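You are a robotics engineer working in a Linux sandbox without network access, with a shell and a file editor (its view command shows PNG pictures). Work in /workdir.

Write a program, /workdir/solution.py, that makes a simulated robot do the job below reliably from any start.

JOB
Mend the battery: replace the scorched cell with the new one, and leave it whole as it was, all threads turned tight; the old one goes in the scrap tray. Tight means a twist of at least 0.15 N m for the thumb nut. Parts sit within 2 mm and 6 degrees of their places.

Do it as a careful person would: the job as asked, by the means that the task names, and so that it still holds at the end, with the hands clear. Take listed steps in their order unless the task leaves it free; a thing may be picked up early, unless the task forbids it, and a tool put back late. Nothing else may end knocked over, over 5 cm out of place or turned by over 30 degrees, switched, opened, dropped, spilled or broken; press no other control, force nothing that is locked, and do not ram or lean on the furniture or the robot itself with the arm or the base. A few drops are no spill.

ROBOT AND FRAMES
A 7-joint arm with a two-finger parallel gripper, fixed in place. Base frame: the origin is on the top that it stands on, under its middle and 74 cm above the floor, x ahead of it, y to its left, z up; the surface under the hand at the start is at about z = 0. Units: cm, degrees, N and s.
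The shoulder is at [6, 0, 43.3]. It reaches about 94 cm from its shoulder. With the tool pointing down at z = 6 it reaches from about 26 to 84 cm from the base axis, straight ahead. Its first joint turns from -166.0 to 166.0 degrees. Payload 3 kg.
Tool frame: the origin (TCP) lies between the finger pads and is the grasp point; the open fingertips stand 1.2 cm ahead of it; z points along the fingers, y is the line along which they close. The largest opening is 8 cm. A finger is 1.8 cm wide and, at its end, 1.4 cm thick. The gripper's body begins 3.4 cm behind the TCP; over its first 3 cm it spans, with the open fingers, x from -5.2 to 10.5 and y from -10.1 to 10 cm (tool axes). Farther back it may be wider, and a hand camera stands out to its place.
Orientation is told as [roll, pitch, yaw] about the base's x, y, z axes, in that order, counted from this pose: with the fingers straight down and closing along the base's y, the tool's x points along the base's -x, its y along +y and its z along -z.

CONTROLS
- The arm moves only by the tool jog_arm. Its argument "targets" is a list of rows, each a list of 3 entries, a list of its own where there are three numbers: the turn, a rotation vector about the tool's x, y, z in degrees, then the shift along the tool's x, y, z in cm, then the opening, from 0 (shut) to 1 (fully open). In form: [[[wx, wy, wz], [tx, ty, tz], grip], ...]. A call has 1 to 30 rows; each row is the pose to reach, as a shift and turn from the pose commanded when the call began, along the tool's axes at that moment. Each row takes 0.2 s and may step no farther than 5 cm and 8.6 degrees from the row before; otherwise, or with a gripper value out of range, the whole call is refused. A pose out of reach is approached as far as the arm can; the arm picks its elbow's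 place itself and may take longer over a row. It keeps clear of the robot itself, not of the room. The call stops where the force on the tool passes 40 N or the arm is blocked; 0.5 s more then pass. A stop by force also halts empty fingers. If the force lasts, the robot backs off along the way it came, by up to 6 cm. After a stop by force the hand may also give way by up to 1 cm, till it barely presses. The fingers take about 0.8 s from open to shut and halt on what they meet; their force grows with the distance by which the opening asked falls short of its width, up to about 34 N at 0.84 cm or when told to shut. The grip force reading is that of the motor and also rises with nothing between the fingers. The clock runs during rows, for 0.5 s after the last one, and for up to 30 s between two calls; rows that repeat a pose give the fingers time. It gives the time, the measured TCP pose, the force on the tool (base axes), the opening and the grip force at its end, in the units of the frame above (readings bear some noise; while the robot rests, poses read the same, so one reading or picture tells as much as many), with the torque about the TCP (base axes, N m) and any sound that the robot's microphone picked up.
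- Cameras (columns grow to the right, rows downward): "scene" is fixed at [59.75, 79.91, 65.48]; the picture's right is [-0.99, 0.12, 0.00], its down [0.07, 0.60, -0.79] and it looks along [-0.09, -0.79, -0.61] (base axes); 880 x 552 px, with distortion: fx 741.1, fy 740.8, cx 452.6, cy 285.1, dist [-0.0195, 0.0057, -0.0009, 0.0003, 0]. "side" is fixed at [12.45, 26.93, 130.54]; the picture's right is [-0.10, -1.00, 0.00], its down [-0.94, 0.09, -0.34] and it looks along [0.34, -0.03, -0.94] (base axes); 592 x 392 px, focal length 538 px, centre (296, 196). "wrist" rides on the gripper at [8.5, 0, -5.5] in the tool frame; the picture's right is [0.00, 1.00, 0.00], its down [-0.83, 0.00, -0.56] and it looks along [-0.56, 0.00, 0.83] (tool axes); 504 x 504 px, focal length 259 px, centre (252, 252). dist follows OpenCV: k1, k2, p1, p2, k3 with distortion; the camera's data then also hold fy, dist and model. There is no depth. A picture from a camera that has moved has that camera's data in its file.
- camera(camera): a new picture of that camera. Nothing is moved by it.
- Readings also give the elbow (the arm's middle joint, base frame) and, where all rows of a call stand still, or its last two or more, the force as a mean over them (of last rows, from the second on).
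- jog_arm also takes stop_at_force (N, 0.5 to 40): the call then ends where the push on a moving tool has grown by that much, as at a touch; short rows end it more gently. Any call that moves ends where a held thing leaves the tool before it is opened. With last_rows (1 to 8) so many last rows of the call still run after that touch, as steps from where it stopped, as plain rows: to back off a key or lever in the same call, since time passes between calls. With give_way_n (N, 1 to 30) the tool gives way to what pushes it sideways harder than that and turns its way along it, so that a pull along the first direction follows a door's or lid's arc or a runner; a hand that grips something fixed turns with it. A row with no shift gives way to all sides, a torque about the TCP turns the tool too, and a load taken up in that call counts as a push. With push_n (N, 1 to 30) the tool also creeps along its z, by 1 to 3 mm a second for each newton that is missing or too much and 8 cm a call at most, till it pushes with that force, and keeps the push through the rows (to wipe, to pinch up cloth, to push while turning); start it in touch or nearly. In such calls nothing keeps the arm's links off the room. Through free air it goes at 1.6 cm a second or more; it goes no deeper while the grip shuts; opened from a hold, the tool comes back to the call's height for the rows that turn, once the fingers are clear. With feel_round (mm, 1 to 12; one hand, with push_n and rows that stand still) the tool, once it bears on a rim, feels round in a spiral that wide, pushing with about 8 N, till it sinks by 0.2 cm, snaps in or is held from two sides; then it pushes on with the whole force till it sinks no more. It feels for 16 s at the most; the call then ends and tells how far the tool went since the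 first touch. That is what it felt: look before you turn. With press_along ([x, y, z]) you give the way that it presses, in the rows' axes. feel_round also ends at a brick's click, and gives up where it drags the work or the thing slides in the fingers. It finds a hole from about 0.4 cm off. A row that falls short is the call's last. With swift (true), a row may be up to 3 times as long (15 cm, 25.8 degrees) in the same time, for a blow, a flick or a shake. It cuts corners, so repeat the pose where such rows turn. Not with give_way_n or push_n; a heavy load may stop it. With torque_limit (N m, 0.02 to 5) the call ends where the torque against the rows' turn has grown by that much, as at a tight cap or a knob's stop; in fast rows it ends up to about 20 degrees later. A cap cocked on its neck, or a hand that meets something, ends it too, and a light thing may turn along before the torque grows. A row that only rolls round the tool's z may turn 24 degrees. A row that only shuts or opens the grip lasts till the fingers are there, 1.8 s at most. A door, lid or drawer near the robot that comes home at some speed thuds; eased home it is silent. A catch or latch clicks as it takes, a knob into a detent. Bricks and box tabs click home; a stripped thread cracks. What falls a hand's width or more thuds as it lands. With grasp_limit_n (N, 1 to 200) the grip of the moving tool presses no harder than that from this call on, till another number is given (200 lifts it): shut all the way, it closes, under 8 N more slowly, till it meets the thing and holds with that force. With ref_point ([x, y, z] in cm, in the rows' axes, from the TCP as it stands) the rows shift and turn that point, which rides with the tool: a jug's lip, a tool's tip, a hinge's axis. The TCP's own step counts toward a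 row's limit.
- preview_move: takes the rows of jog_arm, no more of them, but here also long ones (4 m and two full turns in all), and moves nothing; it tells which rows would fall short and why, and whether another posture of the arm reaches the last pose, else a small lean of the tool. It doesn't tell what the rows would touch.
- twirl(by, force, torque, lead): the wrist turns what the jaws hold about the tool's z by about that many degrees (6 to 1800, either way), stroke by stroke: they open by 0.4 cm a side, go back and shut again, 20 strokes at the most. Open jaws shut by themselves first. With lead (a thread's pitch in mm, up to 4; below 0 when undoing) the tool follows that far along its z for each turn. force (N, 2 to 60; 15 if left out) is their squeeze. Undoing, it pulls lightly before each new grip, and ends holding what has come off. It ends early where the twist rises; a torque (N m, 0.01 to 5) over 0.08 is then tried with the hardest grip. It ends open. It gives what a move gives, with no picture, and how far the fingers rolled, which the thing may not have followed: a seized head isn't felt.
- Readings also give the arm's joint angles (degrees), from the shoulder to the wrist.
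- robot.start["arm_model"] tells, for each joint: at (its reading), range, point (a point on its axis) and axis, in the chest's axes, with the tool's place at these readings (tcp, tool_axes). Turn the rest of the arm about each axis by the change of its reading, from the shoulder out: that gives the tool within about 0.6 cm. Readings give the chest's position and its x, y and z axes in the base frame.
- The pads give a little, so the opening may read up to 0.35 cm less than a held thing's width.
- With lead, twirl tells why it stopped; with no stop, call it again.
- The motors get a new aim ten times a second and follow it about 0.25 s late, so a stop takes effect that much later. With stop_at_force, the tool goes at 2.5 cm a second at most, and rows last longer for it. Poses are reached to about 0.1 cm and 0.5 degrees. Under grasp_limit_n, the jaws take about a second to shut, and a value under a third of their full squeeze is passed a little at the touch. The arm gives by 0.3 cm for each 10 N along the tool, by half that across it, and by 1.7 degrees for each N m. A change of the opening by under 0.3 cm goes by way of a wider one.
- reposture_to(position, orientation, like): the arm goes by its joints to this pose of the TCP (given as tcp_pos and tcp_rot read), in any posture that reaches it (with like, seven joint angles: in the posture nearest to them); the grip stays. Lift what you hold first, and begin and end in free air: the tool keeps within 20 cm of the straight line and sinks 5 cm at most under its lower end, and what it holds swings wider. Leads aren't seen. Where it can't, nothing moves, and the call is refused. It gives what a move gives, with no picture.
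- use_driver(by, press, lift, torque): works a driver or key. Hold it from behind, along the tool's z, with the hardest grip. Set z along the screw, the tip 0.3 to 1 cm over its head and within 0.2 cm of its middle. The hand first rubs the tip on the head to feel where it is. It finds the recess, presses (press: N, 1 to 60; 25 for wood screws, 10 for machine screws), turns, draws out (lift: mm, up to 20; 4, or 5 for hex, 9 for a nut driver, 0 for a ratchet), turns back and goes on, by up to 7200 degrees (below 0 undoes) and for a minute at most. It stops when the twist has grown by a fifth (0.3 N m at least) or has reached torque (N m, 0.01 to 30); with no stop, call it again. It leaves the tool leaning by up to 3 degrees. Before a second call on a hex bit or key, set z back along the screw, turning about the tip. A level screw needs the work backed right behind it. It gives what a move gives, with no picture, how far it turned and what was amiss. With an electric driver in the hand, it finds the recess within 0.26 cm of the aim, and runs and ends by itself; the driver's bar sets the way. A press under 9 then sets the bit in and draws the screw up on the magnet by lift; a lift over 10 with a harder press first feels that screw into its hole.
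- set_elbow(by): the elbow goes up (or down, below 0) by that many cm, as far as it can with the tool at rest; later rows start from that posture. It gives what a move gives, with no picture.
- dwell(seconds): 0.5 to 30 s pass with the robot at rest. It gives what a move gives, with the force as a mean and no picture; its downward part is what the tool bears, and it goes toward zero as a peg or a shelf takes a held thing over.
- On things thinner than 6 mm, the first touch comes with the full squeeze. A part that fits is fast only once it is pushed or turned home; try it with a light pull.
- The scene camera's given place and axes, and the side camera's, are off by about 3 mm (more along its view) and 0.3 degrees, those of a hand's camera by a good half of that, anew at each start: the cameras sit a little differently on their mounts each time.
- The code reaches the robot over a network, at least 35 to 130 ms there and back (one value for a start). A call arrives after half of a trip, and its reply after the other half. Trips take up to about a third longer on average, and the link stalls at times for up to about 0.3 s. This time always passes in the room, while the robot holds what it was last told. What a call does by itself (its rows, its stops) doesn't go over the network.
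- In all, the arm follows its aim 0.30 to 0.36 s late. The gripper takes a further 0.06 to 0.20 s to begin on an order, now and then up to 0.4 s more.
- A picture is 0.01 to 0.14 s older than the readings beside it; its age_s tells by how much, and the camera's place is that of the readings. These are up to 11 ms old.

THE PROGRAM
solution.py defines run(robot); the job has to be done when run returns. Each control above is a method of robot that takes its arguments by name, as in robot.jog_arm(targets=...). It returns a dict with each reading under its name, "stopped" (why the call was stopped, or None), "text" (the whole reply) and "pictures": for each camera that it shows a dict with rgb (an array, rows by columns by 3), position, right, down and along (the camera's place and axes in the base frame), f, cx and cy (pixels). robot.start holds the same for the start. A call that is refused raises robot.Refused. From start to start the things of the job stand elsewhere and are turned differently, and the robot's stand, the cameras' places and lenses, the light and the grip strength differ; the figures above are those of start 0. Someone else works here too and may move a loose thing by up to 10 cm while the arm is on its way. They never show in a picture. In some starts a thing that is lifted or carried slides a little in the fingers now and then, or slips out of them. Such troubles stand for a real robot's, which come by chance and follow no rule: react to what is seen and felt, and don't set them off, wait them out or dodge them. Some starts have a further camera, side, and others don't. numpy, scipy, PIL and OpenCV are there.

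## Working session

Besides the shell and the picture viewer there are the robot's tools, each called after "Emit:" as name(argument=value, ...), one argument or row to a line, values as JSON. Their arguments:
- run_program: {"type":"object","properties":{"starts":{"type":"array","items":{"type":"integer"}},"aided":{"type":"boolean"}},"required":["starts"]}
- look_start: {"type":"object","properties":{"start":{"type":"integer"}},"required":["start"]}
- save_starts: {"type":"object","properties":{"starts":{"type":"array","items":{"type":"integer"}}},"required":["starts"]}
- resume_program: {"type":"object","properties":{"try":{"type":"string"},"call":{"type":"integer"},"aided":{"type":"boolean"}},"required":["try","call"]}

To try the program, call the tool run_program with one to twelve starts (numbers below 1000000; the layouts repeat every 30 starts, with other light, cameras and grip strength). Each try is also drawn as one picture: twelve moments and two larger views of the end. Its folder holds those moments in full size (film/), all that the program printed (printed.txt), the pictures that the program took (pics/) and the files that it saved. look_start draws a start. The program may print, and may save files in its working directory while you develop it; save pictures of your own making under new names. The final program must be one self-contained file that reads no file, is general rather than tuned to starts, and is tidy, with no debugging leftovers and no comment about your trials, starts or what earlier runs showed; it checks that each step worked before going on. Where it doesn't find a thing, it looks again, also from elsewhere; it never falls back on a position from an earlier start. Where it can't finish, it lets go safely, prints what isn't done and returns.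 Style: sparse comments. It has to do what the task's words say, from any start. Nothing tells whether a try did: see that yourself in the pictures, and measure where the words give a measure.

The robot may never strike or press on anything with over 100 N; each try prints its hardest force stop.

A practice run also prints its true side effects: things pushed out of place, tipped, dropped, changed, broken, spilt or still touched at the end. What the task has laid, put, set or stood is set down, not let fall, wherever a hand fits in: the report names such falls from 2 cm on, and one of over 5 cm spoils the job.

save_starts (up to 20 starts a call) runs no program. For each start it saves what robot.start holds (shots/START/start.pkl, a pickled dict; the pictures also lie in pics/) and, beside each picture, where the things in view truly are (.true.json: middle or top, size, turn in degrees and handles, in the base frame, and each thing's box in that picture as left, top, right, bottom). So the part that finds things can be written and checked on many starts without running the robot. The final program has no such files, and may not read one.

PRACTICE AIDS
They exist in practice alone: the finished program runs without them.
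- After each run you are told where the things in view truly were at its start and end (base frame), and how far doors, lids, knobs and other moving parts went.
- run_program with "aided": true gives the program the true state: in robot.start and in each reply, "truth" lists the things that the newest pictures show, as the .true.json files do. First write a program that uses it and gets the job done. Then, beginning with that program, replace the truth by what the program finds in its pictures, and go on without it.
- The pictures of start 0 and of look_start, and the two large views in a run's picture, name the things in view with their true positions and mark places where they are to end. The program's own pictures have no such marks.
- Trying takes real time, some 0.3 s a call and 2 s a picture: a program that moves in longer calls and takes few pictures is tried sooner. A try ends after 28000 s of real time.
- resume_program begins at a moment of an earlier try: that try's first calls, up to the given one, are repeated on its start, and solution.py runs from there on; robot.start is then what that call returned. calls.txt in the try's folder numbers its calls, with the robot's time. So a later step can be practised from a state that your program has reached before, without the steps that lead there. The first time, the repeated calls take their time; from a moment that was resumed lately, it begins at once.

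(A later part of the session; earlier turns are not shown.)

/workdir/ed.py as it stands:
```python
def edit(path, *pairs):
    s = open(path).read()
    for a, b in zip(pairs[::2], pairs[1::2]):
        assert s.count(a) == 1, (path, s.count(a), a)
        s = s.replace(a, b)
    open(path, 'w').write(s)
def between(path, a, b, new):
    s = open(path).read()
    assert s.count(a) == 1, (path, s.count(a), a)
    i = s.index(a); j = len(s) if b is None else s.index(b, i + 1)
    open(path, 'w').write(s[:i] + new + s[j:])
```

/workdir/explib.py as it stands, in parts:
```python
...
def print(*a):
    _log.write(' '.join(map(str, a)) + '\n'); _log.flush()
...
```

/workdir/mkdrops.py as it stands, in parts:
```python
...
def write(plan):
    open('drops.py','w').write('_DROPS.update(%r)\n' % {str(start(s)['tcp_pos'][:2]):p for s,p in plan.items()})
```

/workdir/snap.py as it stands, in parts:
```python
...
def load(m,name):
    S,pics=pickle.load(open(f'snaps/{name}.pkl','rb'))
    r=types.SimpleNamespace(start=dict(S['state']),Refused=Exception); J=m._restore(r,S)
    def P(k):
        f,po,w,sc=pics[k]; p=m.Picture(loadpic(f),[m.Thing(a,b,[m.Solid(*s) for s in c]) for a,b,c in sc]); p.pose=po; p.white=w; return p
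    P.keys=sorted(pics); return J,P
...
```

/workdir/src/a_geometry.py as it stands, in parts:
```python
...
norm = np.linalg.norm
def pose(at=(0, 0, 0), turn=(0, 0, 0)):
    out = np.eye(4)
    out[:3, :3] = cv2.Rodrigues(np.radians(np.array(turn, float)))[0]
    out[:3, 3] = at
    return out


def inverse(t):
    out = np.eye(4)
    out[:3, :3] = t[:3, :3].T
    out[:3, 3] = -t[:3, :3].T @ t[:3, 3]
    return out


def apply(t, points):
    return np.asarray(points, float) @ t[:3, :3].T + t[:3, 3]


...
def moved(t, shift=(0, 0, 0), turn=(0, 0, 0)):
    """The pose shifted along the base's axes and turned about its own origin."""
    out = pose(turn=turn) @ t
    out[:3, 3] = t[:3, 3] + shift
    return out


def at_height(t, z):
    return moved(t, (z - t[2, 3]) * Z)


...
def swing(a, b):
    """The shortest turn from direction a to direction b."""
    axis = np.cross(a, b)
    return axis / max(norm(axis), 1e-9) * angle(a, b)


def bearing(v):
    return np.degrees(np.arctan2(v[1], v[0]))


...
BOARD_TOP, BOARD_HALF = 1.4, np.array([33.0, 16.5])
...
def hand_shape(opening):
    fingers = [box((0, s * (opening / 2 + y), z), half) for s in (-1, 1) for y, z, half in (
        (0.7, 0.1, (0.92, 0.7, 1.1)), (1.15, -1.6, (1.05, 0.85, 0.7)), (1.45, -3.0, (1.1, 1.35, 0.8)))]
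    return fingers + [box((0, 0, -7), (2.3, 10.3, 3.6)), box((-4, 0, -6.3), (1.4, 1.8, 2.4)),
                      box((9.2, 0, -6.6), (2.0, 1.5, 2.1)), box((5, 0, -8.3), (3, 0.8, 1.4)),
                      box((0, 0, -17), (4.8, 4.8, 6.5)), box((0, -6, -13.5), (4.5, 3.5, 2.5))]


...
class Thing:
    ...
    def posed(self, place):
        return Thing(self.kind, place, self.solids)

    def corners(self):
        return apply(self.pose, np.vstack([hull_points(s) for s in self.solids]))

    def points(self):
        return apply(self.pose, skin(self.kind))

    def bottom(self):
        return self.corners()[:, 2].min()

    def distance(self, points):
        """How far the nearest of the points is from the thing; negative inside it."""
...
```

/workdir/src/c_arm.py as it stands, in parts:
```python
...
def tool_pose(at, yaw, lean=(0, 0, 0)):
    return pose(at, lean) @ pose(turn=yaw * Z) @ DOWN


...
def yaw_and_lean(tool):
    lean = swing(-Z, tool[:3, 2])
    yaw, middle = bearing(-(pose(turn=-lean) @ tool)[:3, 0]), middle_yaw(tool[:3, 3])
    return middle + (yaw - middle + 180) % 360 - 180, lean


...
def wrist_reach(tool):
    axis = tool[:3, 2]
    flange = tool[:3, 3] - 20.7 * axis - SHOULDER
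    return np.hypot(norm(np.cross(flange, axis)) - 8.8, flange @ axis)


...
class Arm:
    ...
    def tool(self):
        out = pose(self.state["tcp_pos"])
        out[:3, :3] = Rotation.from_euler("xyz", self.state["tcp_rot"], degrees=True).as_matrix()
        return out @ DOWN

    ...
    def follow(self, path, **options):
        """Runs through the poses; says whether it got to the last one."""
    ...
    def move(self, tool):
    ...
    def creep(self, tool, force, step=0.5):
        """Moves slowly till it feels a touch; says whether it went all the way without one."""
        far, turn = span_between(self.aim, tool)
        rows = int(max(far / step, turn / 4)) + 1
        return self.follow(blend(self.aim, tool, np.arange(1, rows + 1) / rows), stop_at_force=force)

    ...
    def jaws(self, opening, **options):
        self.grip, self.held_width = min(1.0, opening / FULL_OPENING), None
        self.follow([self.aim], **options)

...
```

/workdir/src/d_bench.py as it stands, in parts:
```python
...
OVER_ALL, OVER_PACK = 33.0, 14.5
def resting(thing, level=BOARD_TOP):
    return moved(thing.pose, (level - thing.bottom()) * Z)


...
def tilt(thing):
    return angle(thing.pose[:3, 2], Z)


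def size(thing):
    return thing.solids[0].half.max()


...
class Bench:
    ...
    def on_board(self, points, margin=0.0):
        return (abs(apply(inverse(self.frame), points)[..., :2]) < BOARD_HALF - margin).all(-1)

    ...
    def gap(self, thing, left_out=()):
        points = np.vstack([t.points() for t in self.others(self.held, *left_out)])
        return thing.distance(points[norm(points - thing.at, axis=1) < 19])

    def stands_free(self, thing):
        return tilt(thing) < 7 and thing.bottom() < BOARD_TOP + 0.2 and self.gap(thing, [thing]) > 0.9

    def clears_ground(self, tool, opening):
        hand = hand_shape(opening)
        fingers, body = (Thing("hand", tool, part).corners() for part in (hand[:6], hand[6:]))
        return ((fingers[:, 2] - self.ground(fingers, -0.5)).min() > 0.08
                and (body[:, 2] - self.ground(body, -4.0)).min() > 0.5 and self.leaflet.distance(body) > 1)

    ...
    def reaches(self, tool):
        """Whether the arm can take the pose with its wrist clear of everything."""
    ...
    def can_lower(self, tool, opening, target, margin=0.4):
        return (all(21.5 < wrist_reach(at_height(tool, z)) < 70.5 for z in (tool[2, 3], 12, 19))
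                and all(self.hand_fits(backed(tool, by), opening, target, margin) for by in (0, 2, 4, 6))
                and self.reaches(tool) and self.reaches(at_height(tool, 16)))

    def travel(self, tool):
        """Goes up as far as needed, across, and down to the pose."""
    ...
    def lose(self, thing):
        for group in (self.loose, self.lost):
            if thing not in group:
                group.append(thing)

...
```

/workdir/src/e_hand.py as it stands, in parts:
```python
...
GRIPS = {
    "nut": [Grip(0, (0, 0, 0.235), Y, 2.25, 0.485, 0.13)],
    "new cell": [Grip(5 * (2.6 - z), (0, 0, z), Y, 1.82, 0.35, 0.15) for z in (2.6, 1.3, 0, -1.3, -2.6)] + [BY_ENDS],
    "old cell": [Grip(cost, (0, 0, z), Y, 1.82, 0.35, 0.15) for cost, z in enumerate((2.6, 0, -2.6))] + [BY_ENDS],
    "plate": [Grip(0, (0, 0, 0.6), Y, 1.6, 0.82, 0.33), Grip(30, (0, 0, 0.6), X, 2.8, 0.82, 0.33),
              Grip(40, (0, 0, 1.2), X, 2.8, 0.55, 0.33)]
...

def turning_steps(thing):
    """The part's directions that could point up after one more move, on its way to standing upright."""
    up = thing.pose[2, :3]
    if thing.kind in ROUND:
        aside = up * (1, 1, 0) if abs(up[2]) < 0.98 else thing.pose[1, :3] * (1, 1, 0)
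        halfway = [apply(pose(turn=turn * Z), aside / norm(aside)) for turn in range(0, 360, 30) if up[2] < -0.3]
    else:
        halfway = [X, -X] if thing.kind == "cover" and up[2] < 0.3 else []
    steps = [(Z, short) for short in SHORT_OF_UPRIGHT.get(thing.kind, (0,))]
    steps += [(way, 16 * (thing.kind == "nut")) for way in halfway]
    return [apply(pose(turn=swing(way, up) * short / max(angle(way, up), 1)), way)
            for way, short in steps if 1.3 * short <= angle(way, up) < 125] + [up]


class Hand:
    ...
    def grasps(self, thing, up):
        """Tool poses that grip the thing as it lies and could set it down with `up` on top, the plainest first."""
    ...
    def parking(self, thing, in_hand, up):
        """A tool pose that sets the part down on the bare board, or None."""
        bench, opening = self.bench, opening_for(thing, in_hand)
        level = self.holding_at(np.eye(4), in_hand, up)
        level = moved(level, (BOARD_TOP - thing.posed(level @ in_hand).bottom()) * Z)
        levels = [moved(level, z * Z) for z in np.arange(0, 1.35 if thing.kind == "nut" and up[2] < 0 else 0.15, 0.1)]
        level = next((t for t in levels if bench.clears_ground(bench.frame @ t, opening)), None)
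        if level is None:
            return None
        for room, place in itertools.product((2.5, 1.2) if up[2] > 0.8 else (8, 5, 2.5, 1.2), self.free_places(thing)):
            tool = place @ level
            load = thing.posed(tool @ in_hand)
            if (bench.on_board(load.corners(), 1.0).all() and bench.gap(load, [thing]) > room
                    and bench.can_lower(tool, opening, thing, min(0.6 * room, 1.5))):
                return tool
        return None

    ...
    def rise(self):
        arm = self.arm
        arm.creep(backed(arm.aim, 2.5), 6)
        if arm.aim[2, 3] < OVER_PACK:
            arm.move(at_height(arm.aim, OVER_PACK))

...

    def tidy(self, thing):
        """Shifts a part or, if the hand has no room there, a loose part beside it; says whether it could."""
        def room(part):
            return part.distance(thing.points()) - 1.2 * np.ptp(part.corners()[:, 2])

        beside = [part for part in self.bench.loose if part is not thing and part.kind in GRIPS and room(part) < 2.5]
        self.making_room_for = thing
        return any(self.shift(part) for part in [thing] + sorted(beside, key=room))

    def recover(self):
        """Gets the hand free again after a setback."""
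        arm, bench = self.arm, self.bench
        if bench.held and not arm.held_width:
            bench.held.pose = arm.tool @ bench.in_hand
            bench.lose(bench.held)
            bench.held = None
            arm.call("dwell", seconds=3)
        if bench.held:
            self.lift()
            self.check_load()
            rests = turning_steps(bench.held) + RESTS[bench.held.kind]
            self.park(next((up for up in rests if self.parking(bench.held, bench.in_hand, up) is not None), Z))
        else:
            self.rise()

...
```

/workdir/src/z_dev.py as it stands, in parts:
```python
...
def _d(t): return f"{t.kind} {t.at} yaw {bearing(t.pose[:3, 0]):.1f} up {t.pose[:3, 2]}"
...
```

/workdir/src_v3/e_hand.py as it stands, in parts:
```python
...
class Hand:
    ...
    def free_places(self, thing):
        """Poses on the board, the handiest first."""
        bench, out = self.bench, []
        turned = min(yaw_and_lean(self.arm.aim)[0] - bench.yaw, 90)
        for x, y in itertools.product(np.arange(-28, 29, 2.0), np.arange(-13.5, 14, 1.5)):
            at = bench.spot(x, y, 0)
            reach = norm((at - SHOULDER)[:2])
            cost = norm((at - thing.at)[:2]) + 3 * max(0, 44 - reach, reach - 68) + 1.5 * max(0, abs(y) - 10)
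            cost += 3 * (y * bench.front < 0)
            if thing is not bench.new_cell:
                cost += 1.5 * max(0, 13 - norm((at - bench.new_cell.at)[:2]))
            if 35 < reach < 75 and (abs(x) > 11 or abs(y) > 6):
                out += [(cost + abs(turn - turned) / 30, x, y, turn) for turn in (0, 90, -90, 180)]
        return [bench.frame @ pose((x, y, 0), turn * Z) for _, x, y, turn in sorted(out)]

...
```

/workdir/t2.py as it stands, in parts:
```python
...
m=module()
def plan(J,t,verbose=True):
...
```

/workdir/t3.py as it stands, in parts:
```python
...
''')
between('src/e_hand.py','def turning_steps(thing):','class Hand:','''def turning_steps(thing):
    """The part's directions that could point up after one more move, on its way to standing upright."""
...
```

```bash
cd /workdir && cat src/b_vision.py; cat mk.sh t2.py snap.py mkres.py
```

```text
# ---------------------------------------------------------------- vision

# Tests on log(red / green), log(blue / green) and log brightness, all relative to white.
COLOURS = {
    "gold": lambda r, b, v: (b < -0.42) & (r > 0.06) & (r < 0.42) | (b < -0.33) & (abs(r) < 0.1) & (v > 0),
    "red": lambda r, b, v: (r > 0.5) & (b > -0.33),
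    "blue": lambda r, b, v: (r < -0.2) & (b > 0.15),
    "green": lambda r, b, v: (r < -0.27) & (b < -0.1),
    "beige": lambda r, b, v: (b > -0.2) & (r > -0.3) & (r < 0.14) & ((r - b > 0.04) | (b < -0.035)) & (v > -1.1),
    "steel": lambda r, b, v: (abs(r) < 0.15) & (b > -0.02) & (v > -0.6),
    "pale": lambda r, b, v: (r > -0.15) & (v > -0.9),
    "burnt": lambda r, b, v: (r < 0.6) & ((r - b > 0) & (v < -0.6) | (b < -0.12) & (r < -0.1) | (b < 0.03) & (v < -1.4)),
    "not red": lambda r, b, v: r < 0.33,
}
BOARD_TINT = np.array([-0.04, 0.04, -0.25])
NEAR = 0.5


class Picture:
    """A camera's picture with its geometry; `screens` are the parts of the robot that may be in the way."""

    def __init__(self, data, screens=()):
        self.rgb = np.asarray(data["rgb"], np.float32)
        self.size = np.array(self.rgb.shape[1::-1])
        self.given = pose(data["position"])
        axes = np.column_stack([data["right"], data["down"], data["along"]])
        self.given[:3, :3] = Rotation.from_matrix(axes).as_matrix()
        self.pose = self.given
        self.focal = np.array([data["f"], data.get("fy", data["f"])])
        self.centre = np.array([data["cx"], data["cy"]]) - 0.5
        self.dist = data.get("dist")
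        self.screens = list(screens)
        log = np.log(cv2.GaussianBlur(self.rgb, (0, 0), 0.7) + 6)
        self.tint = np.stack([log[..., 0] - log[..., 1], log[..., 2] - log[..., 1], log[..., 1]], -1)
        some = self.tint[::4, ::4][self.rgb[::4, ::4].min(2) < 250]
        self.white = np.median(some[some[:, 2] >= np.median(some[:, 2])], 0)
        self.masks = {}

    @property
    def eye(self):
        return self.pose[:3, 3]

    def mask(self, colour):
        if colour not in self.masks:
            self.masks[colour] = COLOURS[colour](*np.moveaxis(self.tint - self.white, -1, 0)).astype(np.float32)
        return self.masks[colour]

    def balance(self, board_points, things):
        """Takes white from the bare board."""
        points = board_points[self.shows(board_points, things, 0.5)]
        if len(points) > 40:
            self.white = np.median(sample(self.tint, self.project(points)[None])[0], 0) - BOARD_TINT
            self.masks = {}

    def pixels(self, local):
        x, y = (local[..., i] / np.maximum(local[..., 2], NEAR) for i in (0, 1))
        if self.dist is not None:
            k1, k2, p1, p2, k3 = self.dist
            r = np.minimum(x * x + y * y, 2)
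            gain = 1 + r * (k1 + r * (k2 + r * k3))
            x, y = (x * gain + 2 * p1 * x * y + p2 * (r + 2 * x * x),
                    y * gain + 2 * p2 * x * y + p1 * (r + 2 * y * y))
        return np.stack([x, y], -1) * self.focal + self.centre

    def project(self, points):
        return self.pixels(apply(inverse(self.pose), points))

    def ray(self, pixel):
        local = np.append((pixel - self.centre) / self.focal, 1)
        for _ in range(3):
            local[:2] += (pixel - self.pixels(local)) / self.focal
        return self.pose[:3, :3] @ local / norm(local)

    def on_level(self, pixel, z):
        ray = self.ray(pixel)
        return self.eye + ray * (z - self.eye[2]) / min(ray[2], -0.02)

    def scale(self, point):
        """Pixels per cm at a point."""
        return self.focal[0] / max(apply(inverse(self.pose), point)[2], NEAR)

    def shows(self, points, things, margin):
        local = apply(inverse(self.pose), points)
        px = self.pixels(local)
        seen = (local[:, 2] > NEAR) & (px > 3).all(1) & (px < self.size - 4).all(1)
        for thing in self.screens + list(things):
            seen &= ~thing.hides(self.eye, points, margin)
        return seen

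    def outlines(self, thing, colour=None):
        to_camera = inverse(self.pose) @ thing.pose
        out = []
        for solid in thing.solids:
            if colour in (None, solid.colour):
                local = apply(to_camera, hull_points(solid))
                front, behind = local[local[:, 2] > NEAR], local[local[:, 2] <= NEAR]
                if len(front):
                    cuts = [front + (b - front) * ((NEAR - front[:, 2:]) / (b[2] - front[:, 2:])) for b in behind]
                    px = self.pixels(np.vstack([front] + cuts))
                    out.append(cv2.convexHull(px.astype(np.float32))[:, 0])
        return out

    def covered(self, things, grow=0):
        area = np.zeros(self.rgb.shape[:2], np.uint8)
        for thing in things:
            fill(area, self.outlines(thing))
        return cv2.dilate(area, np.ones((2 * grow + 1,) * 2, np.uint8)) > 0


def fill(area, outlines, origin=0, value=1):
    for outline in outlines:
        cv2.fillConvexPoly(area, np.round((outline - origin) * 16).astype(np.int32), value, shift=4)


def sample(image, px):
    px = px.astype(np.float32)
    return cv2.remap(image, px[..., 0], px[..., 1], cv2.INTER_LINEAR, borderMode=cv2.BORDER_REPLICATE)


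def model_edges(thing, eye, step):
    """Yields the edges that face an eye, in the thing's frame: points, tangents, outline flags, solid."""
    for s in thing.solids:
        o = eye - s.at
        if s.colour is None:
            continue
        if s.round:
            radius, half = s.half[1:]
            ring = circle(max(12, int(6.3 * radius / step)))
            side = ring @ o > radius
            for end in (-1, 1):
                cap = end * o[2] > half
                keep = side | cap
                yield (s.at + ring * radius + end * half * Z)[keep], np.cross(Z, ring)[keep], (side != cap)[keep], s
            if np.hypot(*o[:2]) > 1.5 * radius:
                along = np.arange(-half + step, half - step / 2, step)[:, None] * Z
                for sign in (-1, 1):
                    a = np.arctan2(o[1], o[0]) + sign * np.arccos(radius / np.hypot(*o[:2]))
                    yield s.at + radius * (np.cos(a) * X + np.sin(a) * Y) + along, Z, True, s
            continue
        for i, a, b in itertools.product(range(3), (-1, 1), (-1, 1)):
            j, k = (i + 1) % 3, (i + 2) % 3
            faces = int(a * o[j] > s.half[j]) + int(b * o[k] > s.half[k])
            if faces == 1 or faces == 2 and s.half.min() > 0.3:
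                axis = np.eye(3)[i]
                points = np.arange(-s.half[i] + step, s.half[i] - step / 2, step)[:, None] * axis
                points[:, j], points[:, k] = a * s.half[j], b * s.half[k]
                yield s.at + points, axis, faces == 1, s
    for at, radius in HOLES.get(thing.kind, ()):
        if radius > step and (eye[2] - at[2]) * np.sign(at[2]) > 0.45 * norm(eye - at):
            ring = circle(int(12 * radius / step))
            yield at + ring * radius, np.cross(Z, ring), False, None


Matches = namedtuple("Matches", "points normals offsets weights")


def match_edges(picture, thing, others, span):
    """For points on the thing's edges, the likeliest picture edge within `span` pixels across each."""
    eye = apply(inverse(thing.pose), picture.eye)
    steps = np.arange(-span - 3, span + 3.1, 0.5)
    found = [Matches(np.zeros((0, 3)), np.zeros((0, 2)), np.zeros(0), np.zeros(0))]
    for local, tangents, outline, solid in model_edges(thing, eye, 2.5 * norm(eye) / picture.focal[0]):
        points = apply(thing.pose, local)
        seen = picture.shows(points, others, -0.03) & ~thing.hides(picture.eye, points, -0.03)
        for screen in picture.screens:
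            seen &= ~screen.hides(picture.eye, points, 0.1)
        if not seen.any():
            continue
        px = picture.project(points[seen])
        normals = (picture.project(apply(thing.pose, local + 0.01 * tangents)[seen]) - px)[:, ::-1] * (1, -1)
        normals /= np.maximum(norm(normals, axis=1, keepdims=True), 1e-9)
        if solid:
            inward = picture.project(apply(thing.pose, 0.98 * local[seen] + 0.02 * solid.at)) - px
            normals *= np.where((inward * normals).sum(1) > 0, -1, 1)[:, None]
        lines = px[:, None] + normals[:, None] * steps[:, None]
        profile = sample(picture.rgb, lines)
        slope = norm(profile[:, 7:-3] - profile[:, 3:-7], axis=2)
        left, mid, right = slope[:, :-2], slope[:, 1:-1], slope[:, 2:]
        merit = np.sqrt(mid) * (mid >= left) * (mid >= right)
        if solid:
            inside = sample(picture.mask(solid.colour), lines)
            border = 0.15 + 0.85 * np.clip(inside[:, 1:-11] - 0.6 * inside[:, 12:], 0, 1)
            merit *= np.where(np.broadcast_to(outline, seen.shape)[seen, None], border, 0.7)
        rows, best = np.arange(len(px)), (merit * np.exp(-0.5 * (steps[6:-6] / span) ** 2)).argmax(1)
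        left, mid, right = left[rows, best], mid[rows, best], right[rows, best]
        offset = steps[6:-6][best] + np.clip(0.25 * (right - left) / np.maximum(2 * mid - left - right, 1e-3), -1, 1)
        weights = np.clip(merit[rows, best] / 4 - 0.3, 0, 1)
        found.append(Matches(local[seen], normals, (px * normals).sum(1) + offset, weights))
    return Matches(*(np.concatenate(column) for column in zip(*found)))


def fit_edges(pictures, build, spread, others=(), spans=(7, 4, 2.5, 2)):
    """Fits the numbers x, expected within `spread` of zero, for which build(x) = (things, camera error)
    puts the things' edges on those of the pictures. Returns x and the share of edge points that agree."""
    spread = np.array(spread, float)
    x = np.zeros(len(spread))

    def misses(x, matches):
        things, error = build(x)
        out = []
        for picture, i, m in matches:
            px = picture.pixels(apply(inverse(picture.pose @ error) @ things[i].pose, m.points))
            out.append((px * m.normals).sum(1) - m.offsets)
        return np.concatenate(out)

    for span in spans:
        things, error = build(x)
        matches = []
        for picture in pictures:
            view = copy.copy(picture)
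            view.pose = picture.pose @ error
            for i, thing in enumerate(things):
                rest = things[:i] + things[i + 1:] + list(others)
                matches.append((picture, i, match_edges(view, thing, rest, span)))
        weights = np.concatenate([m.weights for _, _, m in matches])
        if len(weights) < 8:
            return x, 0.0
        miss = misses(x, matches)
        slopes = np.column_stack([(misses(x + d, matches) - miss) / 1e-3 for d in np.eye(len(x)) * 1e-3])
        for _ in range(5):
            w = 0.5 * weights / (1 + (miss / (0.25 * span)) ** 2)
            x = x - np.linalg.solve(slopes.T * w @ slopes + np.diag(spread ** -2),
                                    slopes.T @ (w * miss) + x / spread ** 2)
            miss = misses(x, matches)
    return x, np.mean((abs(miss) < 1.2) & (weights > 0.1))


class Evidence:
    """What some pictures say for and against a kind of thing being at a pose, by its colour."""

    def __init__(self, kind, pictures, others):
        self.kind, self.pictures = kind, pictures
        self.colour = SHAPES[kind][0].colour
        self.caps = [s for s in SHAPES[kind] if s.colour != self.colour and (s.colour or s.round)]
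        alike = [t for t in others if t.kind in LOOK_ALIKE[self.colour]]
        floors = [Thing("floor", t.pose, [box((0, 0, -0.4), (5.5, 3.7, 0.5))]) for t in others if t.kind == "tray"]
        self.votes = []
        for picture in pictures:
            mask = picture.mask(self.colour) > 0
            if kind == "old cell":
                mask |= picture.covered(floors) & (picture.mask("not red") > 0)
            votes = np.where(mask, 1, np.where(picture.covered(list(others) + picture.screens), 0, -1))
            vague = picture.screens if self.colour in ("beige", "burnt") else []
            votes[picture.covered(alike + vague, 3)] = 0
            self.votes.append(votes.astype(np.int8))

    def count(self, place):
        """The areas, in square cm, that are for and against the pose, per picture."""
        thing = Thing(self.kind, place)
        out = np.zeros((len(self.pictures), 2))
        for row, picture, votes in zip(out, self.pictures, self.votes):
            outlines = picture.outlines(thing, self.colour)
            if outlines:
                px = np.vstack(outlines)
                lo, hi = (np.clip(v, 0, picture.size).astype(int) for v in (px.min(0), px.max(0) + 2))
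                part = votes[lo[1]:hi[1], lo[0]:hi[0]]
                if part.size:
                    area = np.zeros(part.shape, np.uint8)
                    fill(area, outlines, lo)
                    eye = apply(inverse(place), picture.eye)
                    before = [s for s in self.caps if s.at @ (eye - s.at) > 0]
                    fill(area, picture.outlines(Thing(self.kind, place, before)), lo, 0)
                    part = part[area > 0]
                    row[:] = np.count_nonzero(part > 0), np.count_nonzero(part < 0)
                    row *= (1.3 * (picture.eye[2] - 4) / picture.focal[0]) ** 2
        return out

    def score(self, place):
        return (self.count(place) @ (1, -0.8)).sum()

    def share(self, place):
        pro, contra = self.count(place).sum(0)
        return pro / (pro + contra + 0.1)

    def blobs(self, z, least):
        """Patches of the colour of at least so many square cm: (area, place on level z, picture, pixel)."""
        out = []
        for picture, votes in zip(self.pictures, self.votes):
            clean = cv2.morphologyEx((votes > 0).astype(np.uint8), cv2.MORPH_OPEN, np.ones((3, 3), np.uint8))
            _, _, stats, centres = cv2.connectedComponentsWithStats(clean)
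            for pixels, centre in zip(stats[1:, cv2.CC_STAT_AREA], centres[1:]):
                at = picture.on_level(centre, z)
                area = pixels / picture.scale(at) ** 2
                if area > least and pixels > 20 and picture.ray(centre)[2] < -0.3:
                    out.append((area, at, picture, centre))
        return sorted(out, key=lambda blob: -blob[0])

    def centre(self, near):
        """The middle of the space around a point that the most pictures show in the colour."""
        steps = np.arange(-8, 8.1, 0.5)
        points = np.stack(np.meshgrid(near[0] + steps, near[1] + steps, np.arange(0.5, 17, 0.5)), -1).reshape(-1, 3)
        total = np.zeros(len(points))
        for picture, votes in zip(self.pictures, self.votes):
            seen = picture.shows(points, [], 0)
            column, row = np.round(picture.project(points[seen])).astype(int).T
            total[seen] += votes[row, column]
        return np.median(points[total == total.max()], 0) if total.max() > 1 else None

    def climb(self, place, moves, rounds=4):
        """Improves a pose by trying the moves, each a (shift, turn), both ways and ever smaller."""
        best = self.score(place)
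        for size in 0.5 ** np.arange(rounds):
            for _ in range(8):
                before = best
                for (shift, turn), sign in itertools.product(moves, (size, -size)):
                    trial = moved(place, sign * shift, sign * turn)
                    score = self.score(trial)
                    if score > best:
                        best, place = score, trial
                if best == before:
                    break
        return best, place


LOOK_ALIKE = {
    "gold": ("nut", "old cell", "leaflet"),
    "red": ("leaflet",),
    "blue": ("leaflet",),
    "green": ("cell", "old cell", "cover", "plate", "leaflet"),
    "beige": ("jig", "ring", "cover", "plate", "cell", "old cell", "new cell", "nut", "tray", "holder", "leaflet"),
    "burnt": ("holder", "cell", "plate", "nut", "ring", "jig", "cover", "leaflet"),
}
ON_LEVEL = [(0.8 * X, 0 * Z), (0.8 * Y, 0 * Z), (0 * Z, 10 * Z)]
ANY_WAY = ON_LEVEL + [(0.8 * Z, 0 * Z), (0 * Z, 10 * X), (0 * Z, 10 * Y)]


def refine(thing, pictures, others, spread, frame=np.eye(3), spans=(7, 4, 2.5, 2)):
    """Fits a thing's pose by its edges; `spread` bounds three shifts and three turns along `frame`."""
    def place(x):
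        return moved(thing.pose, frame @ x[:3], frame @ x[3:])

    x, quality = fit_edges(pictures, lambda x: ([thing.posed(place(x))], np.eye(4)), spread, others, spans)
    return place(x), quality


def white_ring(cell, pictures, end=1):
    """How plainly an end of a cell shows a white ring round a steel button: from -1 (not at all) to 1."""
    points = apply(cell.pose, np.vstack([circle(12) * 0.15, circle(12) * 0.6]) + 3.25 * end * Z)
    votes = []
    for picture in pictures:
        facing = np.cos(np.radians(angle(end * cell.pose[:3, 2], picture.eye - points[0])))
        if facing > 0.3 and picture.scale(points[0]) > 10 and picture.shows(points, [], 0).mean() > 0.8:
            tint = sample(picture.tint, picture.project(points)[None])[0]
            warmth = tint[:, 0] - tint[:, 1]
            votes.append(np.clip((np.percentile(warmth[12:], 70) - np.median(warmth[:12]) - 0.03) / 0.03, -1, 1))
    return np.mean(votes or [0])


cd /workdir; cat src/[a-y]_*.py > solution.py; if [ "$1" != final ]; then cat src/z_dev.py >> solution.py; fi; if [ "$1" = drops ]; then cat drops.py >> solution.py; fi; python3 -c "import ast;ast.parse(open('/workdir/solution.py').read())"
from snap import *
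import time
m=module()
def plan(J,t,verbose=True):
    h=J.hand
    for up in m.turning_steps(t):
        g=h.choose_grasp(t,up,lambda ih: h.parking(t,ih,up) is not None)
        if g:
            ih=m.inverse(g.tool)@t.pose; pk=h.parking(t,ih,up)
            if verbose: print('   plan up',up,'turn %.0f'%m.angle(up,t.pose[2,:3]),g.grip,'lean',m.yaw_and_lean(g.tool),'cam up %.2f'%g.tool[2,0],'park',pk[:3,3],m.yaw_and_lean(pk),'drop %.2f'%(t.posed(pk@ih).bottom()-1.4))
            return up,g,pk
    if verbose: print('   no plan')
if __name__=='__main__':
  for n,what,ks,near in (('s21','old',(255,260,264,250),(62,12,3)),('s23','cover',(148,150,154,144),(54,26,8)),('s24','plate',(164,166,170,160),(55,30,2)),('s25','plate',(170,172,176,166),(50,17,2)),('s26a','cover',(130,132,136,126),(60,26,4)),('s26b','cover',None,(58,28,8)),('s26c','plate',(234,236,238,230),(66,25,3)),('s28','nut',None,(63,24,2))):
    J,P=load(m,n); b=J.bench; t={'old':J.old_cell,'cover':b.cover,'plate':J.plate,'nut':b.nuts[1]}[what]
    t0=time.time(); r=b.locate(t,np.array(near,float),[P(k) for k in ks or P.keys[-3:]]); print(n,r,m._d(t),'%.1f s'%(time.time()-t0))
    b.lost=[]; t0=time.time(); plan(J,t); print('   %.1f s'%(time.time()-t0))
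"""snapshots of a replayed job that can be loaded into any version of the program"""
from replay import *
import pickle
def dump_state(m,J):
    b=J.bench; idx=lambda t: None if t is None else b.things.index(t)
    return dict(things=[(t.kind,t.pose.tolist()) for t in b.things], frame=b.frame.tolist(), errors={k:v.tolist() for k,v in b.errors.items()},
        whites={k:np.asarray(v).tolist() for k,v in b.whites.items()}, polarity=b.polarity, loose=[idx(t) for t in b.loose], lost=[idx(t) for t in b.lost],
        named={k:idx(getattr(b,k)) for k in('tray','new_cell')}, plate=idx(J.plate), old=idx(J.old_cell), cells=[idx(c) for c in J.cells],
        seats={idx(k):float(v) for k,v in J.seats.items()}, arm_model=J.arm.robot.start['arm_model'], cams=b.fixed_cameras,
        scene=np.asarray(J.arm.robot.start['pictures']['scene']['position']).tolist(), chest=J.arm.robot.start['chest position'],
        state={k:v for k,v in J.arm.state.items() if k not in('pictures','truth')})
def take(folder,upto,name,npics=40):
    m,J,P=replay(folder,upto); pics={}
    for k in sorted(P)[-npics:]:
        f,po,w,sc=dict.__getitem__(P,k); pics[k]=(f,po,w,[(t.kind,t.pose,[tuple(s) for s in t.solids]) for t in sc])
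    os.makedirs('snaps',exist_ok=True); pickle.dump((dump_state(m,J),pics),open(f'snaps/{name}.pkl','wb'))
def load(m,name):
    S,pics=pickle.load(open(f'snaps/{name}.pkl','rb'))
    r=types.SimpleNamespace(start=dict(S['state']),Refused=Exception); J=m._restore(r,S)
    def P(k):
        f,po,w,sc=pics[k]; p=m.Picture(loadpic(f),[m.Thing(a,b,[m.Solid(*s) for s in c]) for a,b,c in sc]); p.pose=po; p.white=w; return p
    P.keys=sorted(pics); return J,P
if __name__=='__main__':
    for a in sys.argv[1:]:
        f,u,n=a.split(':'); take('runs/'+f,int(u),n)
import sys,pickle,subprocess,json,numpy as np
subprocess.run(['bash','mk.sh'])
S=pickle.load(open(f'snaps/{sys.argv[1]}.pkl','rb'))[0]; S.pop('state')
open('solution.py','a').write('_S = _json.loads(%r)\n'%json.dumps(S,default=lambda v:np.asarray(v).tolist())+'''
def toss(J, t, x, y, z, lean, yaw=0):
    b, h, a = J.bench, J.hand, J.arm
    log('!! TOSS', t.kind); b.find_lost()
    if not h.pick(t, t.pose[2, :3]): log('!! no pick for toss'); return
    b.travel(tool_pose(b.spot(x, y * b.front, z), b.yaw + yaw, lean)); t.pose = a.tool @ b.in_hand
    b.held = None; a.jaws(a.opening + 1); b.lose(t); a.call('dwell', seconds=2)
def attempt(J, f):
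    try: J.persist(f)
    except Failure: J.hand.give_up()
def run(robot):
    with suppress(_Cap): _test(robot)
def _test(robot):
    J = _restore(_Proxy(robot), _S); b = J.bench
'''+''.join('    '+l+'\n' for l in sys.stdin.read().split('\n')))
```

```bash
cd /workdir && cat > t7.py <<'E'
from t2 import *
J,P=load(m,'t0'); b=J.bench; h=J.hand; t=b.new_cell
print(m._d(t), [x.kind for x in b.loose],[x.kind for x in b.lost], b.front)
for x in b.things: print(x.kind, m.apply(m.inverse(b.frame),x.at))
b.lost=[]
print(m.turning_steps(t))
for up in m.turning_steps(t):
  print('up',up)
  for g in h.grasps(t,up)[:30]:
    op=g.grip.width+m.SPARE
    hs=m.hand_shape(op)
    print('%.0f'%g.cost,g.grip.at,m.yaw_and_lean(g.tool),'camup %.2f'%g.tool[2,0],'ground',b.clears_ground(g.tool,op),'body %.2f'%b.gap(m.Thing('hand',g.tool,hs[6:]),[t]),'fing %.2f'%b.gap(m.Thing('hand',g.tool,hs[:6]),[t]),'reach',b.reaches(g.tool),'wr %.1f'%m.wrist_reach(g.tool), b.can_lower(g.tool,op,t,0.12))
E
python3 t7.py
```

```text
new cell [64.99 31.29  2.31] yaw 53.4 up [ 0.6  0.8 -0. ] ['tray', 'new cell', 'nut', 'nut', 'cover', 'plate'] [] 1.0
jig [0. 0. 0.]
holder [-0.02 -0.    0.  ]
cover [12.07 13.51  4.65]
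nut [-11.96  -6.07   2.11]
nut [10.03 -9.02  2.11]
tray [-21.84  -5.06   2.7 ]
new cell [13.1   0.66  2.31]
ring [19.03 -9.07  2.1 ]
ring [19.11 -2.03  2.1 ]
plate [-0.37  8.07  1.53]
cell [-4.3   0.    5.05]
cell [-2.15  0.    5.05]
old cell [-21.65  -4.62   2.71]
cell [2.15 0.   5.05]
cell [4.3  0.   5.05]
[array([0., 0., 1.]), array([ 1.,  0., -0.])]
up [0. 0. 1.]
40 (0, 0, 2.6) (np.float64(53.3488361015599), array([-32.09,  23.88,   0.  ])) camup 0.64 ground True body -0.39 fing 0.29 reach False wr 77.0 False
47 (0, 0, 1.3) (np.float64(53.348836101559925), array([-32.09,  23.88,   0.  ])) camup 0.64 ground True body -0.39 fing 1.11 reach False wr 75.9 False
48 (0, 0, 2.6) (np.float64(53.348836101559925), array([-24.07,  17.91,   0.  ])) camup 0.50 ground True body -0.31 fing 0.50 reach False wr 73.4 False
49 (0, 0, 2.6) (np.float64(233.34883610155987), array([-32.09,  23.88,   0.  ])) camup -0.64 ground False body -0.39 fing 0.29 reach False wr 77.0 False
50 (0, 0, 2.6) (np.float64(53.3488361015599), array([-40.11,  29.85,   0.  ])) camup 0.77 ground False body -0.39 fing 0.09 reach False wr 80.7 False
53 (0, 0, 0) (np.float64(53.348836101559925), array([-32.09,  23.88,   0.  ])) camup 0.64 ground True body -0.22 fing 2.05 reach False wr 74.7 False
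55 (0, 0, 1.3) (np.float64(53.348836101559925), array([-24.07,  17.91,   0.  ])) camup 0.50 ground True body -0.14 fing 1.37 reach False wr 72.2 False
56 (0, 0, 1.3) (np.float64(233.34883610155993), array([-32.09,  23.88,   0.  ])) camup -0.64 ground False body -0.39 fing 1.11 reach False wr 75.9 False
56 (0, 0, 2.6) (np.float64(53.348836101559925), array([-16.05,  11.94,   0.  ])) camup 0.34 ground True body -0.14 fing 0.59 reach True wr 69.8 False
57 (0, 0, 1.3) (np.float64(53.3488361015599), array([-40.11,  29.85,   0.  ])) camup 0.77 ground False body -0.39 fing 0.76 reach False wr 79.5 False
57 (0, 0, 2.6) (np.float64(233.34883610155993), array([-24.07,  17.91,   0.  ])) camup -0.50 ground False body -0.31 fing 0.50 reach False wr 73.4 False
59 (0, 0, 2.6) (np.float64(233.34883610155987), array([-40.11,  29.85,   0.  ])) camup -0.77 ground False body -0.39 fing 0.09 reach False wr 80.7 False
60 (0, 0, -1.3) (np.float64(53.3488361015599), array([-32.09,  23.88,   0.  ])) camup 0.64 ground True body -0.06 fing 1.92 reach False wr 73.5 False
61 (0, 0, 0) (np.float64(53.348836101559925), array([-24.07,  17.91,   0.  ])) camup 0.50 ground True body 0.02 fing 2.48 reach False wr 71.0 False
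62 (0, 0, 0) (np.float64(233.34883610155993), array([-32.09,  23.88,   0.  ])) camup -0.64 ground False body -0.22 fing 2.05 reach False wr 74.7 False
63 (0, 0, 1.3) (np.float64(53.3488361015599), array([-16.05,  11.94,   0.  ])) camup 0.34 ground True body -0.42 fing 1.56 reach True wr 68.6 False
63 (0, 0, 0) (np.float64(53.3488361015599), array([-40.11,  29.85,   0.  ])) camup 0.77 ground False body -0.39 fing 1.55 reach False wr 78.4 False
64 (0, 0, 1.3) (np.float64(233.34883610155993), array([-24.07,  17.91,   0.  ])) camup -0.50 ground False body -0.14 fing 1.37 reach False wr 72.2 False
65 (0, 0, 2.6) (np.float64(233.34883610155993), array([-16.05,  11.94,   0.  ])) camup -0.34 ground True body -0.14 fing 0.59 reach False wr 69.8 False
66 (0, 0, 1.3) (np.float64(233.34883610155987), array([-40.11,  29.85,   0.  ])) camup -0.77 ground False body -0.39 fing 0.76 reach False wr 79.5 False
68 (0, 0, -1.3) (np.float64(53.348836101559925), array([-24.07,  17.91,   0.  ])) camup 0.50 ground True body 0.18 fing 1.96 reach True wr 69.8 False
69 (0, 0, -1.3) (np.float64(233.34883610155987), array([-32.09,  23.88,   0.  ])) camup -0.64 ground False body -0.06 fing 1.92 reach False wr 73.5 False
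69 (0, 0, 0) (np.float64(53.348836101559925), array([-16.05,  11.94,   0.  ])) camup 0.34 ground True body -0.86 fing 2.78 reach True wr 67.5 False
70 (0, 0, 0) (np.float64(233.34883610155993), array([-24.07,  17.91,   0.  ])) camup -0.50 ground False body 0.02 fing 2.48 reach False wr 71.0 False
72 (0, 0, 1.3) (np.float64(233.34883610155987), array([-16.05,  11.94,   0.  ])) camup -0.34 ground True body 0.02 fing 1.56 reach False wr 68.6 False
72 (0, 0, 0) (np.float64(233.34883610155993), array([-40.11,  29.85,   0.  ])) camup -0.77 ground False body -0.39 fing 1.55 reach False wr 78.4 False
74 (0, 0, -2.6) (np.float64(53.348836101559925), array([-24.07,  17.91,   0.  ])) camup 0.50 ground True body -0.39 fing 0.67 reach True wr 68.7 False
75 (0, 0, -2.6) (np.float64(233.34883610155993), array([-32.09,  23.88,   0.  ])) camup -0.64 ground False body 0.10 fing 0.63 reach False wr 72.3 False
76 (0, 0, -1.3) (np.float64(53.348836101559925), array([-16.05,  11.94,   0.  ])) camup 0.34 ground True body -1.13 fing 2.02 reach True wr 66.3 False
77 (0, 0, -1.3) (np.float64(233.34883610155993), array([-24.07,  17.91,   0.  ])) camup -0.50 ground False body 0.18 fing 1.96 reach False wr 69.8 False
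up [ 1.  0. -0.]
0 (0, 0, 2.6) (np.float64(53.3488361015599), array([-0.,  0.,  0.])) camup 0.00 ground True body -1.34 fing 0.70 reach True wr 63.5 False
7 (0, 0, 1.3) (np.float64(53.348836101559925), array([-0.,  0.,  0.])) camup 0.00 ground True body -1.19 fing 1.94 reach True wr 62.4 False
9 (0, 0, 2.6) (np.float64(233.34883610155987), array([-0.,  0.,  0.])) camup -0.00 ground True body 0.10 fing 0.70 reach False wr 63.5 False
10 (0, 0, 2.6) (np.float64(53.348836101559925), array([ 8.02, -5.97,  0.  ])) camup -0.17 ground True body -1.44 fing 0.59 reach True wr 61.0 False
10 (0, 0, 2.6) (np.float64(53.348836101559925), array([-8.02,  5.97,  0.  ])) camup 0.17 ground True body -0.73 fing 0.64 reach True wr 66.4 False
13 (0, 0, 0) (np.float64(53.3488361015599), array([-0.,  0.,  0.])) camup 0.00 ground True body -1.05 fing 3.19 reach True wr 61.3 False
16 (0, 0, 1.3) (np.float64(233.34883610155993), array([-0.,  0.,  0.])) camup -0.00 ground True body 0.26 fing 1.94 reach False wr 62.4 False
17 (0, 0, 1.3) (np.float64(53.3488361015599), array([ 8.02, -5.97,  0.  ])) camup -0.17 ground True body -1.41 fing 1.80 reach True wr 59.9 False
17 (0, 0, 1.3) (np.float64(53.348836101559925), array([-8.02,  5.97,  0.  ])) camup 0.17 ground True body -1.35 fing 1.76 reach True wr 65.3 False
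19 (0, 0, 2.6) (np.float64(233.34883610155993), array([ 8.02, -5.97,  0.  ])) camup 0.17 ground True body 0.18 fing 0.59 reach False wr 61.0 False
19 (0, 0, 2.6) (np.float64(233.34883610155987), array([-8.02,  5.97,  0.  ])) camup -0.17 ground True body -0.06 fing 0.64 reach False wr 66.4 False
20 (0, 0, -1.3) (np.float64(53.348836101559925), array([-0.,  0.,  0.])) camup 0.00 ground True body -1.05 fing 2.25 reach True wr 60.2 False
20 (0, 0, 2.6) (np.float64(53.3488361015599), array([ 16.05, -11.94,   0.  ])) camup -0.34 ground True body -1.44 fing 0.54 reach False wr 59.1 False
20 (0, 0, 2.6) (np.float64(53.348836101559925), array([-16.05,  11.94,   0.  ])) camup 0.34 ground True body -0.14 fing 0.59 reach True wr 69.8 False
22 (0, 0, 0) (np.float64(233.34883610155987), array([-0.,  0.,  0.])) camup -0.00 ground True body 0.45 fing 3.19 reach False wr 61.3 False
23 (0, 0, 0) (np.float64(53.348836101559925), array([ 8.02, -5.97,  0.  ])) camup -0.17 ground True body -1.41 fing 3.09 reach True wr 58.8 False
23 (0, 0, 0) (np.float64(53.348836101559925), array([-8.02,  5.97,  0.  ])) camup 0.17 ground True body -1.24 fing 2.98 reach True wr 64.2 False
26 (0, 0, 1.3) (np.float64(233.34883610155987), array([ 8.02, -5.97,  0.  ])) camup 0.17 ground True body 0.36 fing 1.80 reach False wr 59.9 False
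26 (0, 0, 1.3) (np.float64(233.34883610155993), array([-8.02,  5.97,  0.  ])) camup -0.17 ground True body 0.12 fing 1.76 reach False wr 65.3 False
26 (0, 0, -2.6) (np.float64(53.3488361015599), array([-0.,  0.,  0.])) camup 0.00 ground True body -1.05 fing 0.95 reach True wr 59.1 False
27 (0, 0, 1.3) (np.float64(53.3488361015599), array([ 16.05, -11.94,   0.  ])) camup -0.34 ground True body -1.41 fing 1.71 reach False wr 58.1 False
27 (0, 0, 1.3) (np.float64(53.3488361015599), array([-16.05,  11.94,   0.  ])) camup 0.34 ground True body -0.42 fing 1.56 reach True wr 68.6 False
29 (0, 0, -1.3) (np.float64(233.34883610155993), array([-0.,  0.,  0.])) camup -0.00 ground True body -0.03 fing 2.25 reach False wr 60.2 False
29 (0, 0, 2.6) (np.float64(233.34883610155987), array([ 16.05, -11.94,   0.  ])) camup 0.34 ground True body 0.31 fing 0.54 reach False wr 59.1 False
29 (0, 0, 2.6) (np.float64(233.34883610155993), array([-16.05,  11.94,   0.  ])) camup -0.34 ground True body -0.14 fing 0.59 reach False wr 69.8 False
30 (0, 0, -1.3) (np.float64(53.348836101559925), array([ 8.02, -5.97,  0.  ])) camup -0.17 ground True body -1.47 fing 2.15 reach True wr 57.7 False
30 (0, 0, -1.3) (np.float64(53.348836101559925), array([-8.02,  5.97,  0.  ])) camup 0.17 ground True body -0.32 fing 2.12 reach True wr 63.0 False
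30 (0, 0, 2.6) (np.float64(53.348836101559925), array([ 24.07, -17.91,   0.  ])) camup -0.50 ground False body -1.44 fing 0.49 reach False wr 57.9 False
30 (0, 0, 2.6) (np.float64(53.348836101559925), array([-24.07,  17.91,   0.  ])) camup 0.50 ground True body -0.31 fing 0.50 reach False wr 73.4 False
32 (0, 0, 0) (np.float64(233.34883610155993), array([ 8.02, -5.97,  0.  ])) camup 0.17 ground True body -0.18 fing 3.09 reach False wr 58.8 False
```

```bash
cd /workdir && cp -r src src_v4 && cat ed.py && cat > p1.py <<'E'
from ed import *
f='src/e_hand.py'
s=open(f).read()
a=s.index('    def tidy(self, thing):'); b=s.index('    def recover(self):')
s=s[:a]+'''    def begin_stroke(self, thing, start, shift, opening):
        """Lowers the fingertips to where they will push the thing along from; says whether there is room for that."""
        arm, bench = self.arm, self.bench
        way = [thing.posed(moved(thing.pose, shift * (share, share, 0))) for share in (0.4, 0.7, 1)]
        if not (all(bench.on_board(t.corners()).all() and bench.gap(t, [thing]) > 0.4 for t in way)
                and all(bench.can_lower(moved(start, share * shift), opening, thing, 0.2) for share in (0, 0.5, 1))):
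            return False
        bench.travel(at_height(start, OVER_PACK))
        arm.jaws(opening)
        arm.move(moved(start, 2.5 * Z))
        bench.lose(thing)
        arm.creep(start, 3, 0.2)
        return True

    def roll_over(self, plate):
        """Rolls the overturned plate face up, with a rising push on a long edge; says whether there was room to."""
        arm, across = self.arm, np.cross(Z, plate.pose[:3, 0])
        for way, turn in itertools.product((across, -across) if norm(across) > 0.99 else (), (0, 180)):
            edge = max(apply(plate.pose, (1.2 * Y, -1.2 * Y)), key=lambda point: point @ (Z - way))
            start = at_height(tool_pose(edge - 1.4 * way, bearing(way) + turn), BOARD_TOP + 1.4)
            if way @ plate.pose[:3, 2] < 0.3 and self.begin_stroke(plate, start, 7.5 * way + 1.7 * Z, 4.5):
                for ahead, up in ((0.4, 0), (3, 1.25), (7.5, 1.7)):
                    arm.creep(moved(start, ahead * way + up * Z), 5, 0.3)
                self.rise()
                return True
        return False

    def drag_out(self, thing):
        """Draws a part that lies close beside the pack out under the fingertips; says whether there was room to."""
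        arm, bench = self.arm, self.bench
        way = bench.frame[:3, 1] * np.sign(apply(inverse(bench.frame), thing.at)[1])
        middle = thing.points()[norm(thing.points() - thing.at, axis=1) < 2]
        top = middle[middle[:, 2] > middle[:, 2].max() - 0.15].mean(0)
        for turn, lean in ((0, 0), (0, 15), (180, 30), (180, 38)):
            start = tool_pose(top, bearing(way) + turn, lean * np.cross(Z, way))
            start = moved(start, top - apply(start, (0.92 * np.sign(round(-start[2, 0], 2)), 0, 1.2)))
            shift = 6 * way + (BOARD_TOP + 0.15 - top[2]) * Z
            if self.begin_stroke(thing, start, shift, 0):
                arm.follow([moved(arm.aim, max(0, far) * way) for far in np.linspace(-1.5, 6, 21)],
                           push_n=3, press_along=(-arm.aim[2, :3]).tolist())
                arm.aim = arm.tool
                self.rise()
                return True
        return False

    def tidy(self, thing):
        """Brings a part nearer to standing upright and free, or clears the room for that; says whether it could."""
        bench = self.bench
        self.making_room_for = thing
        low = thing.bottom() < BOARD_TOP + 0.3 and thing.corners()[:, 2].max() < BOARD_TOP + 3.3
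        beside = [part for part in bench.loose if part is not thing and part.kind in GRIPS and elbow_room(part, thing) < 3.5]
        return (low and thing.kind == "plate" and tilt(thing) > 80 and self.roll_over(thing)
                or self.shift(thing)
                or low and bench.jig.distance(thing.points()) < 4 and self.drag_out(thing)
                or any(self.shift(part) for part in sorted(beside, key=lambda part: elbow_room(part, thing))))

'''+s[b:]
s=s.replace('''def turning_steps(thing):''','''def elbow_room(part, thing):
    """How much room a part leaves the hand at another thing; the taller it is, the less."""
    return part.distance(thing.points()) - 1.2 * np.ptp(part.corners()[:, 2])


def turning_steps(thing):''')
s=s.replace('''            if (bench.on_board(load.corners(), 1.0).all() and bench.gap(load, [thing]) > room
                    and bench.can_lower''','''            if (bench.on_board(load.corners(), 1.0).all() and bench.gap(load, [thing]) > room
                    and (self.making_room_for in (None, thing) or elbow_room(load, self.making_room_for) > 4)
                    and bench.can_lower''')
open(f,'w').write(s)
E
python3 p1.py; grep -n making_room_for src/*.py
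```

```text
def edit(path, *pairs):
    s = open(path).read()
    for a, b in zip(pairs[::2], pairs[1::2]):
        assert s.count(a) == 1, (path, s.count(a), a)
        s = s.replace(a, b)
    open(path, 'w').write(s)
def between(path, a, b, new):
    s = open(path).read()
    assert s.count(a) == 1, (path, s.count(a), a)
    i = s.index(a); j = len(s) if b is None else s.index(b, i + 1)
    open(path, 'w').write(s[:i] + new + s[j:])
src/e_hand.py:59:        self.making_room_for = None
src/e_hand.py:113:            for other in {bench.new_cell, self.making_room_for} - {thing, None}:
src/e_hand.py:137:                    and (self.making_room_for in (None, thing) or elbow_room(load, self.making_room_for) > 4)
src/e_hand.py:353:        self.making_room_for = thing
```

```bash
cd /workdir && cat > p2.py <<'E'
from ed import *
f='src/e_hand.py'
between(f,'    def tidy(self, thing):','    def recover(self):','''    def make_room(self, thing):
        """Moves a loose part away from beside the thing; says whether it could."""
        room = {part: elbow_room(part, thing) for part in self.bench.loose if part is not thing and part.kind in GRIPS}
        self.making_room_for = thing
        try:
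            return any(self.shift(part) for part in sorted(room, key=room.get) if room[part] < 3.5)
        finally:
            self.making_room_for = None

    def tidy(self, thing):
        """Brings a part a step nearer to standing upright and free; says whether it could."""
        low = abs(thing.bottom() - BOARD_TOP) < 0.3 and thing.corners()[:, 2].max() < BOARD_TOP + 3.3
        return (low and thing.kind == "plate" and tilt(thing) > 80 and self.roll_over(thing)
                or self.shift(thing)
                or low and self.bench.jig.distance(thing.points()) < 4 and self.drag_out(thing)
                or self.make_room(thing))

''')
edit(f,'self.making_room_for in (None, thing) or','not self.making_room_for or',
'''            for other in {bench.new_cell, self.making_room_for} - {thing, None}:
                cost += 1.5 * max(0, 11 + size(other) - norm((at - other.at)[:2]))
''','''            if thing is not bench.new_cell:
                cost += 1.5 * max(0, 14.25 - norm((at - bench.new_cell.at)[:2]))
''')
E
python3 p2.py; bash mk.sh; cat > t7.py <<'E'
from t2 import *
class Done(BaseException): pass
def mock(J):
    h,b=J.hand,J.bench
    def shift(t):
        r=plan(J,t,False)
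        if not r: return False
        up,g,pk=r; t.pose=pk@m.inverse(g.tool)@t.pose; t.pose=m.resting(t.posed(m.moved(t.pose,turn=m.swing(t.pose[:3,:3]@up,m.Z))))
        print('  shift',t.kind,up,g.grip.cost,'->',m.apply(m.inverse(b.frame),t.at),m.bearing(t.pose[:3,0])); return True
    h.shift=shift
    def travel(tool):
        import inspect; fr=inspect.stack(); L=fr[1].frame.f_locals
        print('  ',fr[2].function,m.apply(m.inverse(b.frame),L['start'][:3,3]),m.yaw_and_lean(tool),L['shift'])
        t=L['thing']; t.pose=m.moved(t.pose,L['shift']*(1,1,0))
        if fr[2].function=='roll_over': t.pose=m.resting(t.posed(m.pose(t.at,m.bearing(t.pose[:3,0])*m.Z)))
        raise Done()
    b.travel=travel
if __name__=='__main__':
  for n in ('t0','t8','t22'):
    J,P=load(m,n); b=J.bench; t=b.new_cell if n=='t0' else J.plate; b.lost=[]; mock(J)
    print(n,m._d(t),m.apply(m.inverse(b.frame),t.at),b.front,t.bottom())
    for i in range(6):
        if b.stands_free(t): print('  ok'); break
        t0=time.time()
        try:
            if not J.hand.tidy(t): print('  FAIL'); break
        except Done: pass
        print('   %.1f s'%(time.time()-t0))
E
python3 t7.py
```

```text
t0 new cell [64.99 31.29  2.31] yaw 53.4 up [ 0.6  0.8 -0. ] [13.1   0.66  2.31] 1.0 1.400079490045029
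  shift cover [0. 0. 1.] 0 -> [-12.    13.5    4.65] 45.03270698826615
   1.6 s
  shift new cell [ 1.  0. -0.] 0.0 -> [16.   10.5   2.31] 135.03855155953784
   1.3 s
  shift new cell [0. 0. 1.] 0.0 -> [16.   10.5   4.65] 135.03270698817863
   0.4 s
  ok
t8 plate [67.2  18.11  2.54] yaw 64.3 up [-0.85  0.41 -0.33] [ 5.35 -5.27  2.54] 1.0 1.3999765326005444
  shift new cell [0. 0. 1.] 0.0 -> [-16.     3.     4.65] 45.073046139198006
   2.0 s
  FAIL
t22 plate [54.33 32.94  2.66] yaw 44.0 up [ 0.02 -0.04 -1.  ] [-3.27  4.43  2.66] 1.0 1.440977520574572
  shift cover [0. 0. 1.] 0 -> [-24.     7.5    4.65] 134.904632455766
   1.5 s
   drag_out [-3.5   3.53  4.16] (np.float64(134.90463245576603), array([-10.62, -10.59,   0.  ])) [-4.24  4.25 -1.21]
   0.5 s
  FAIL
```

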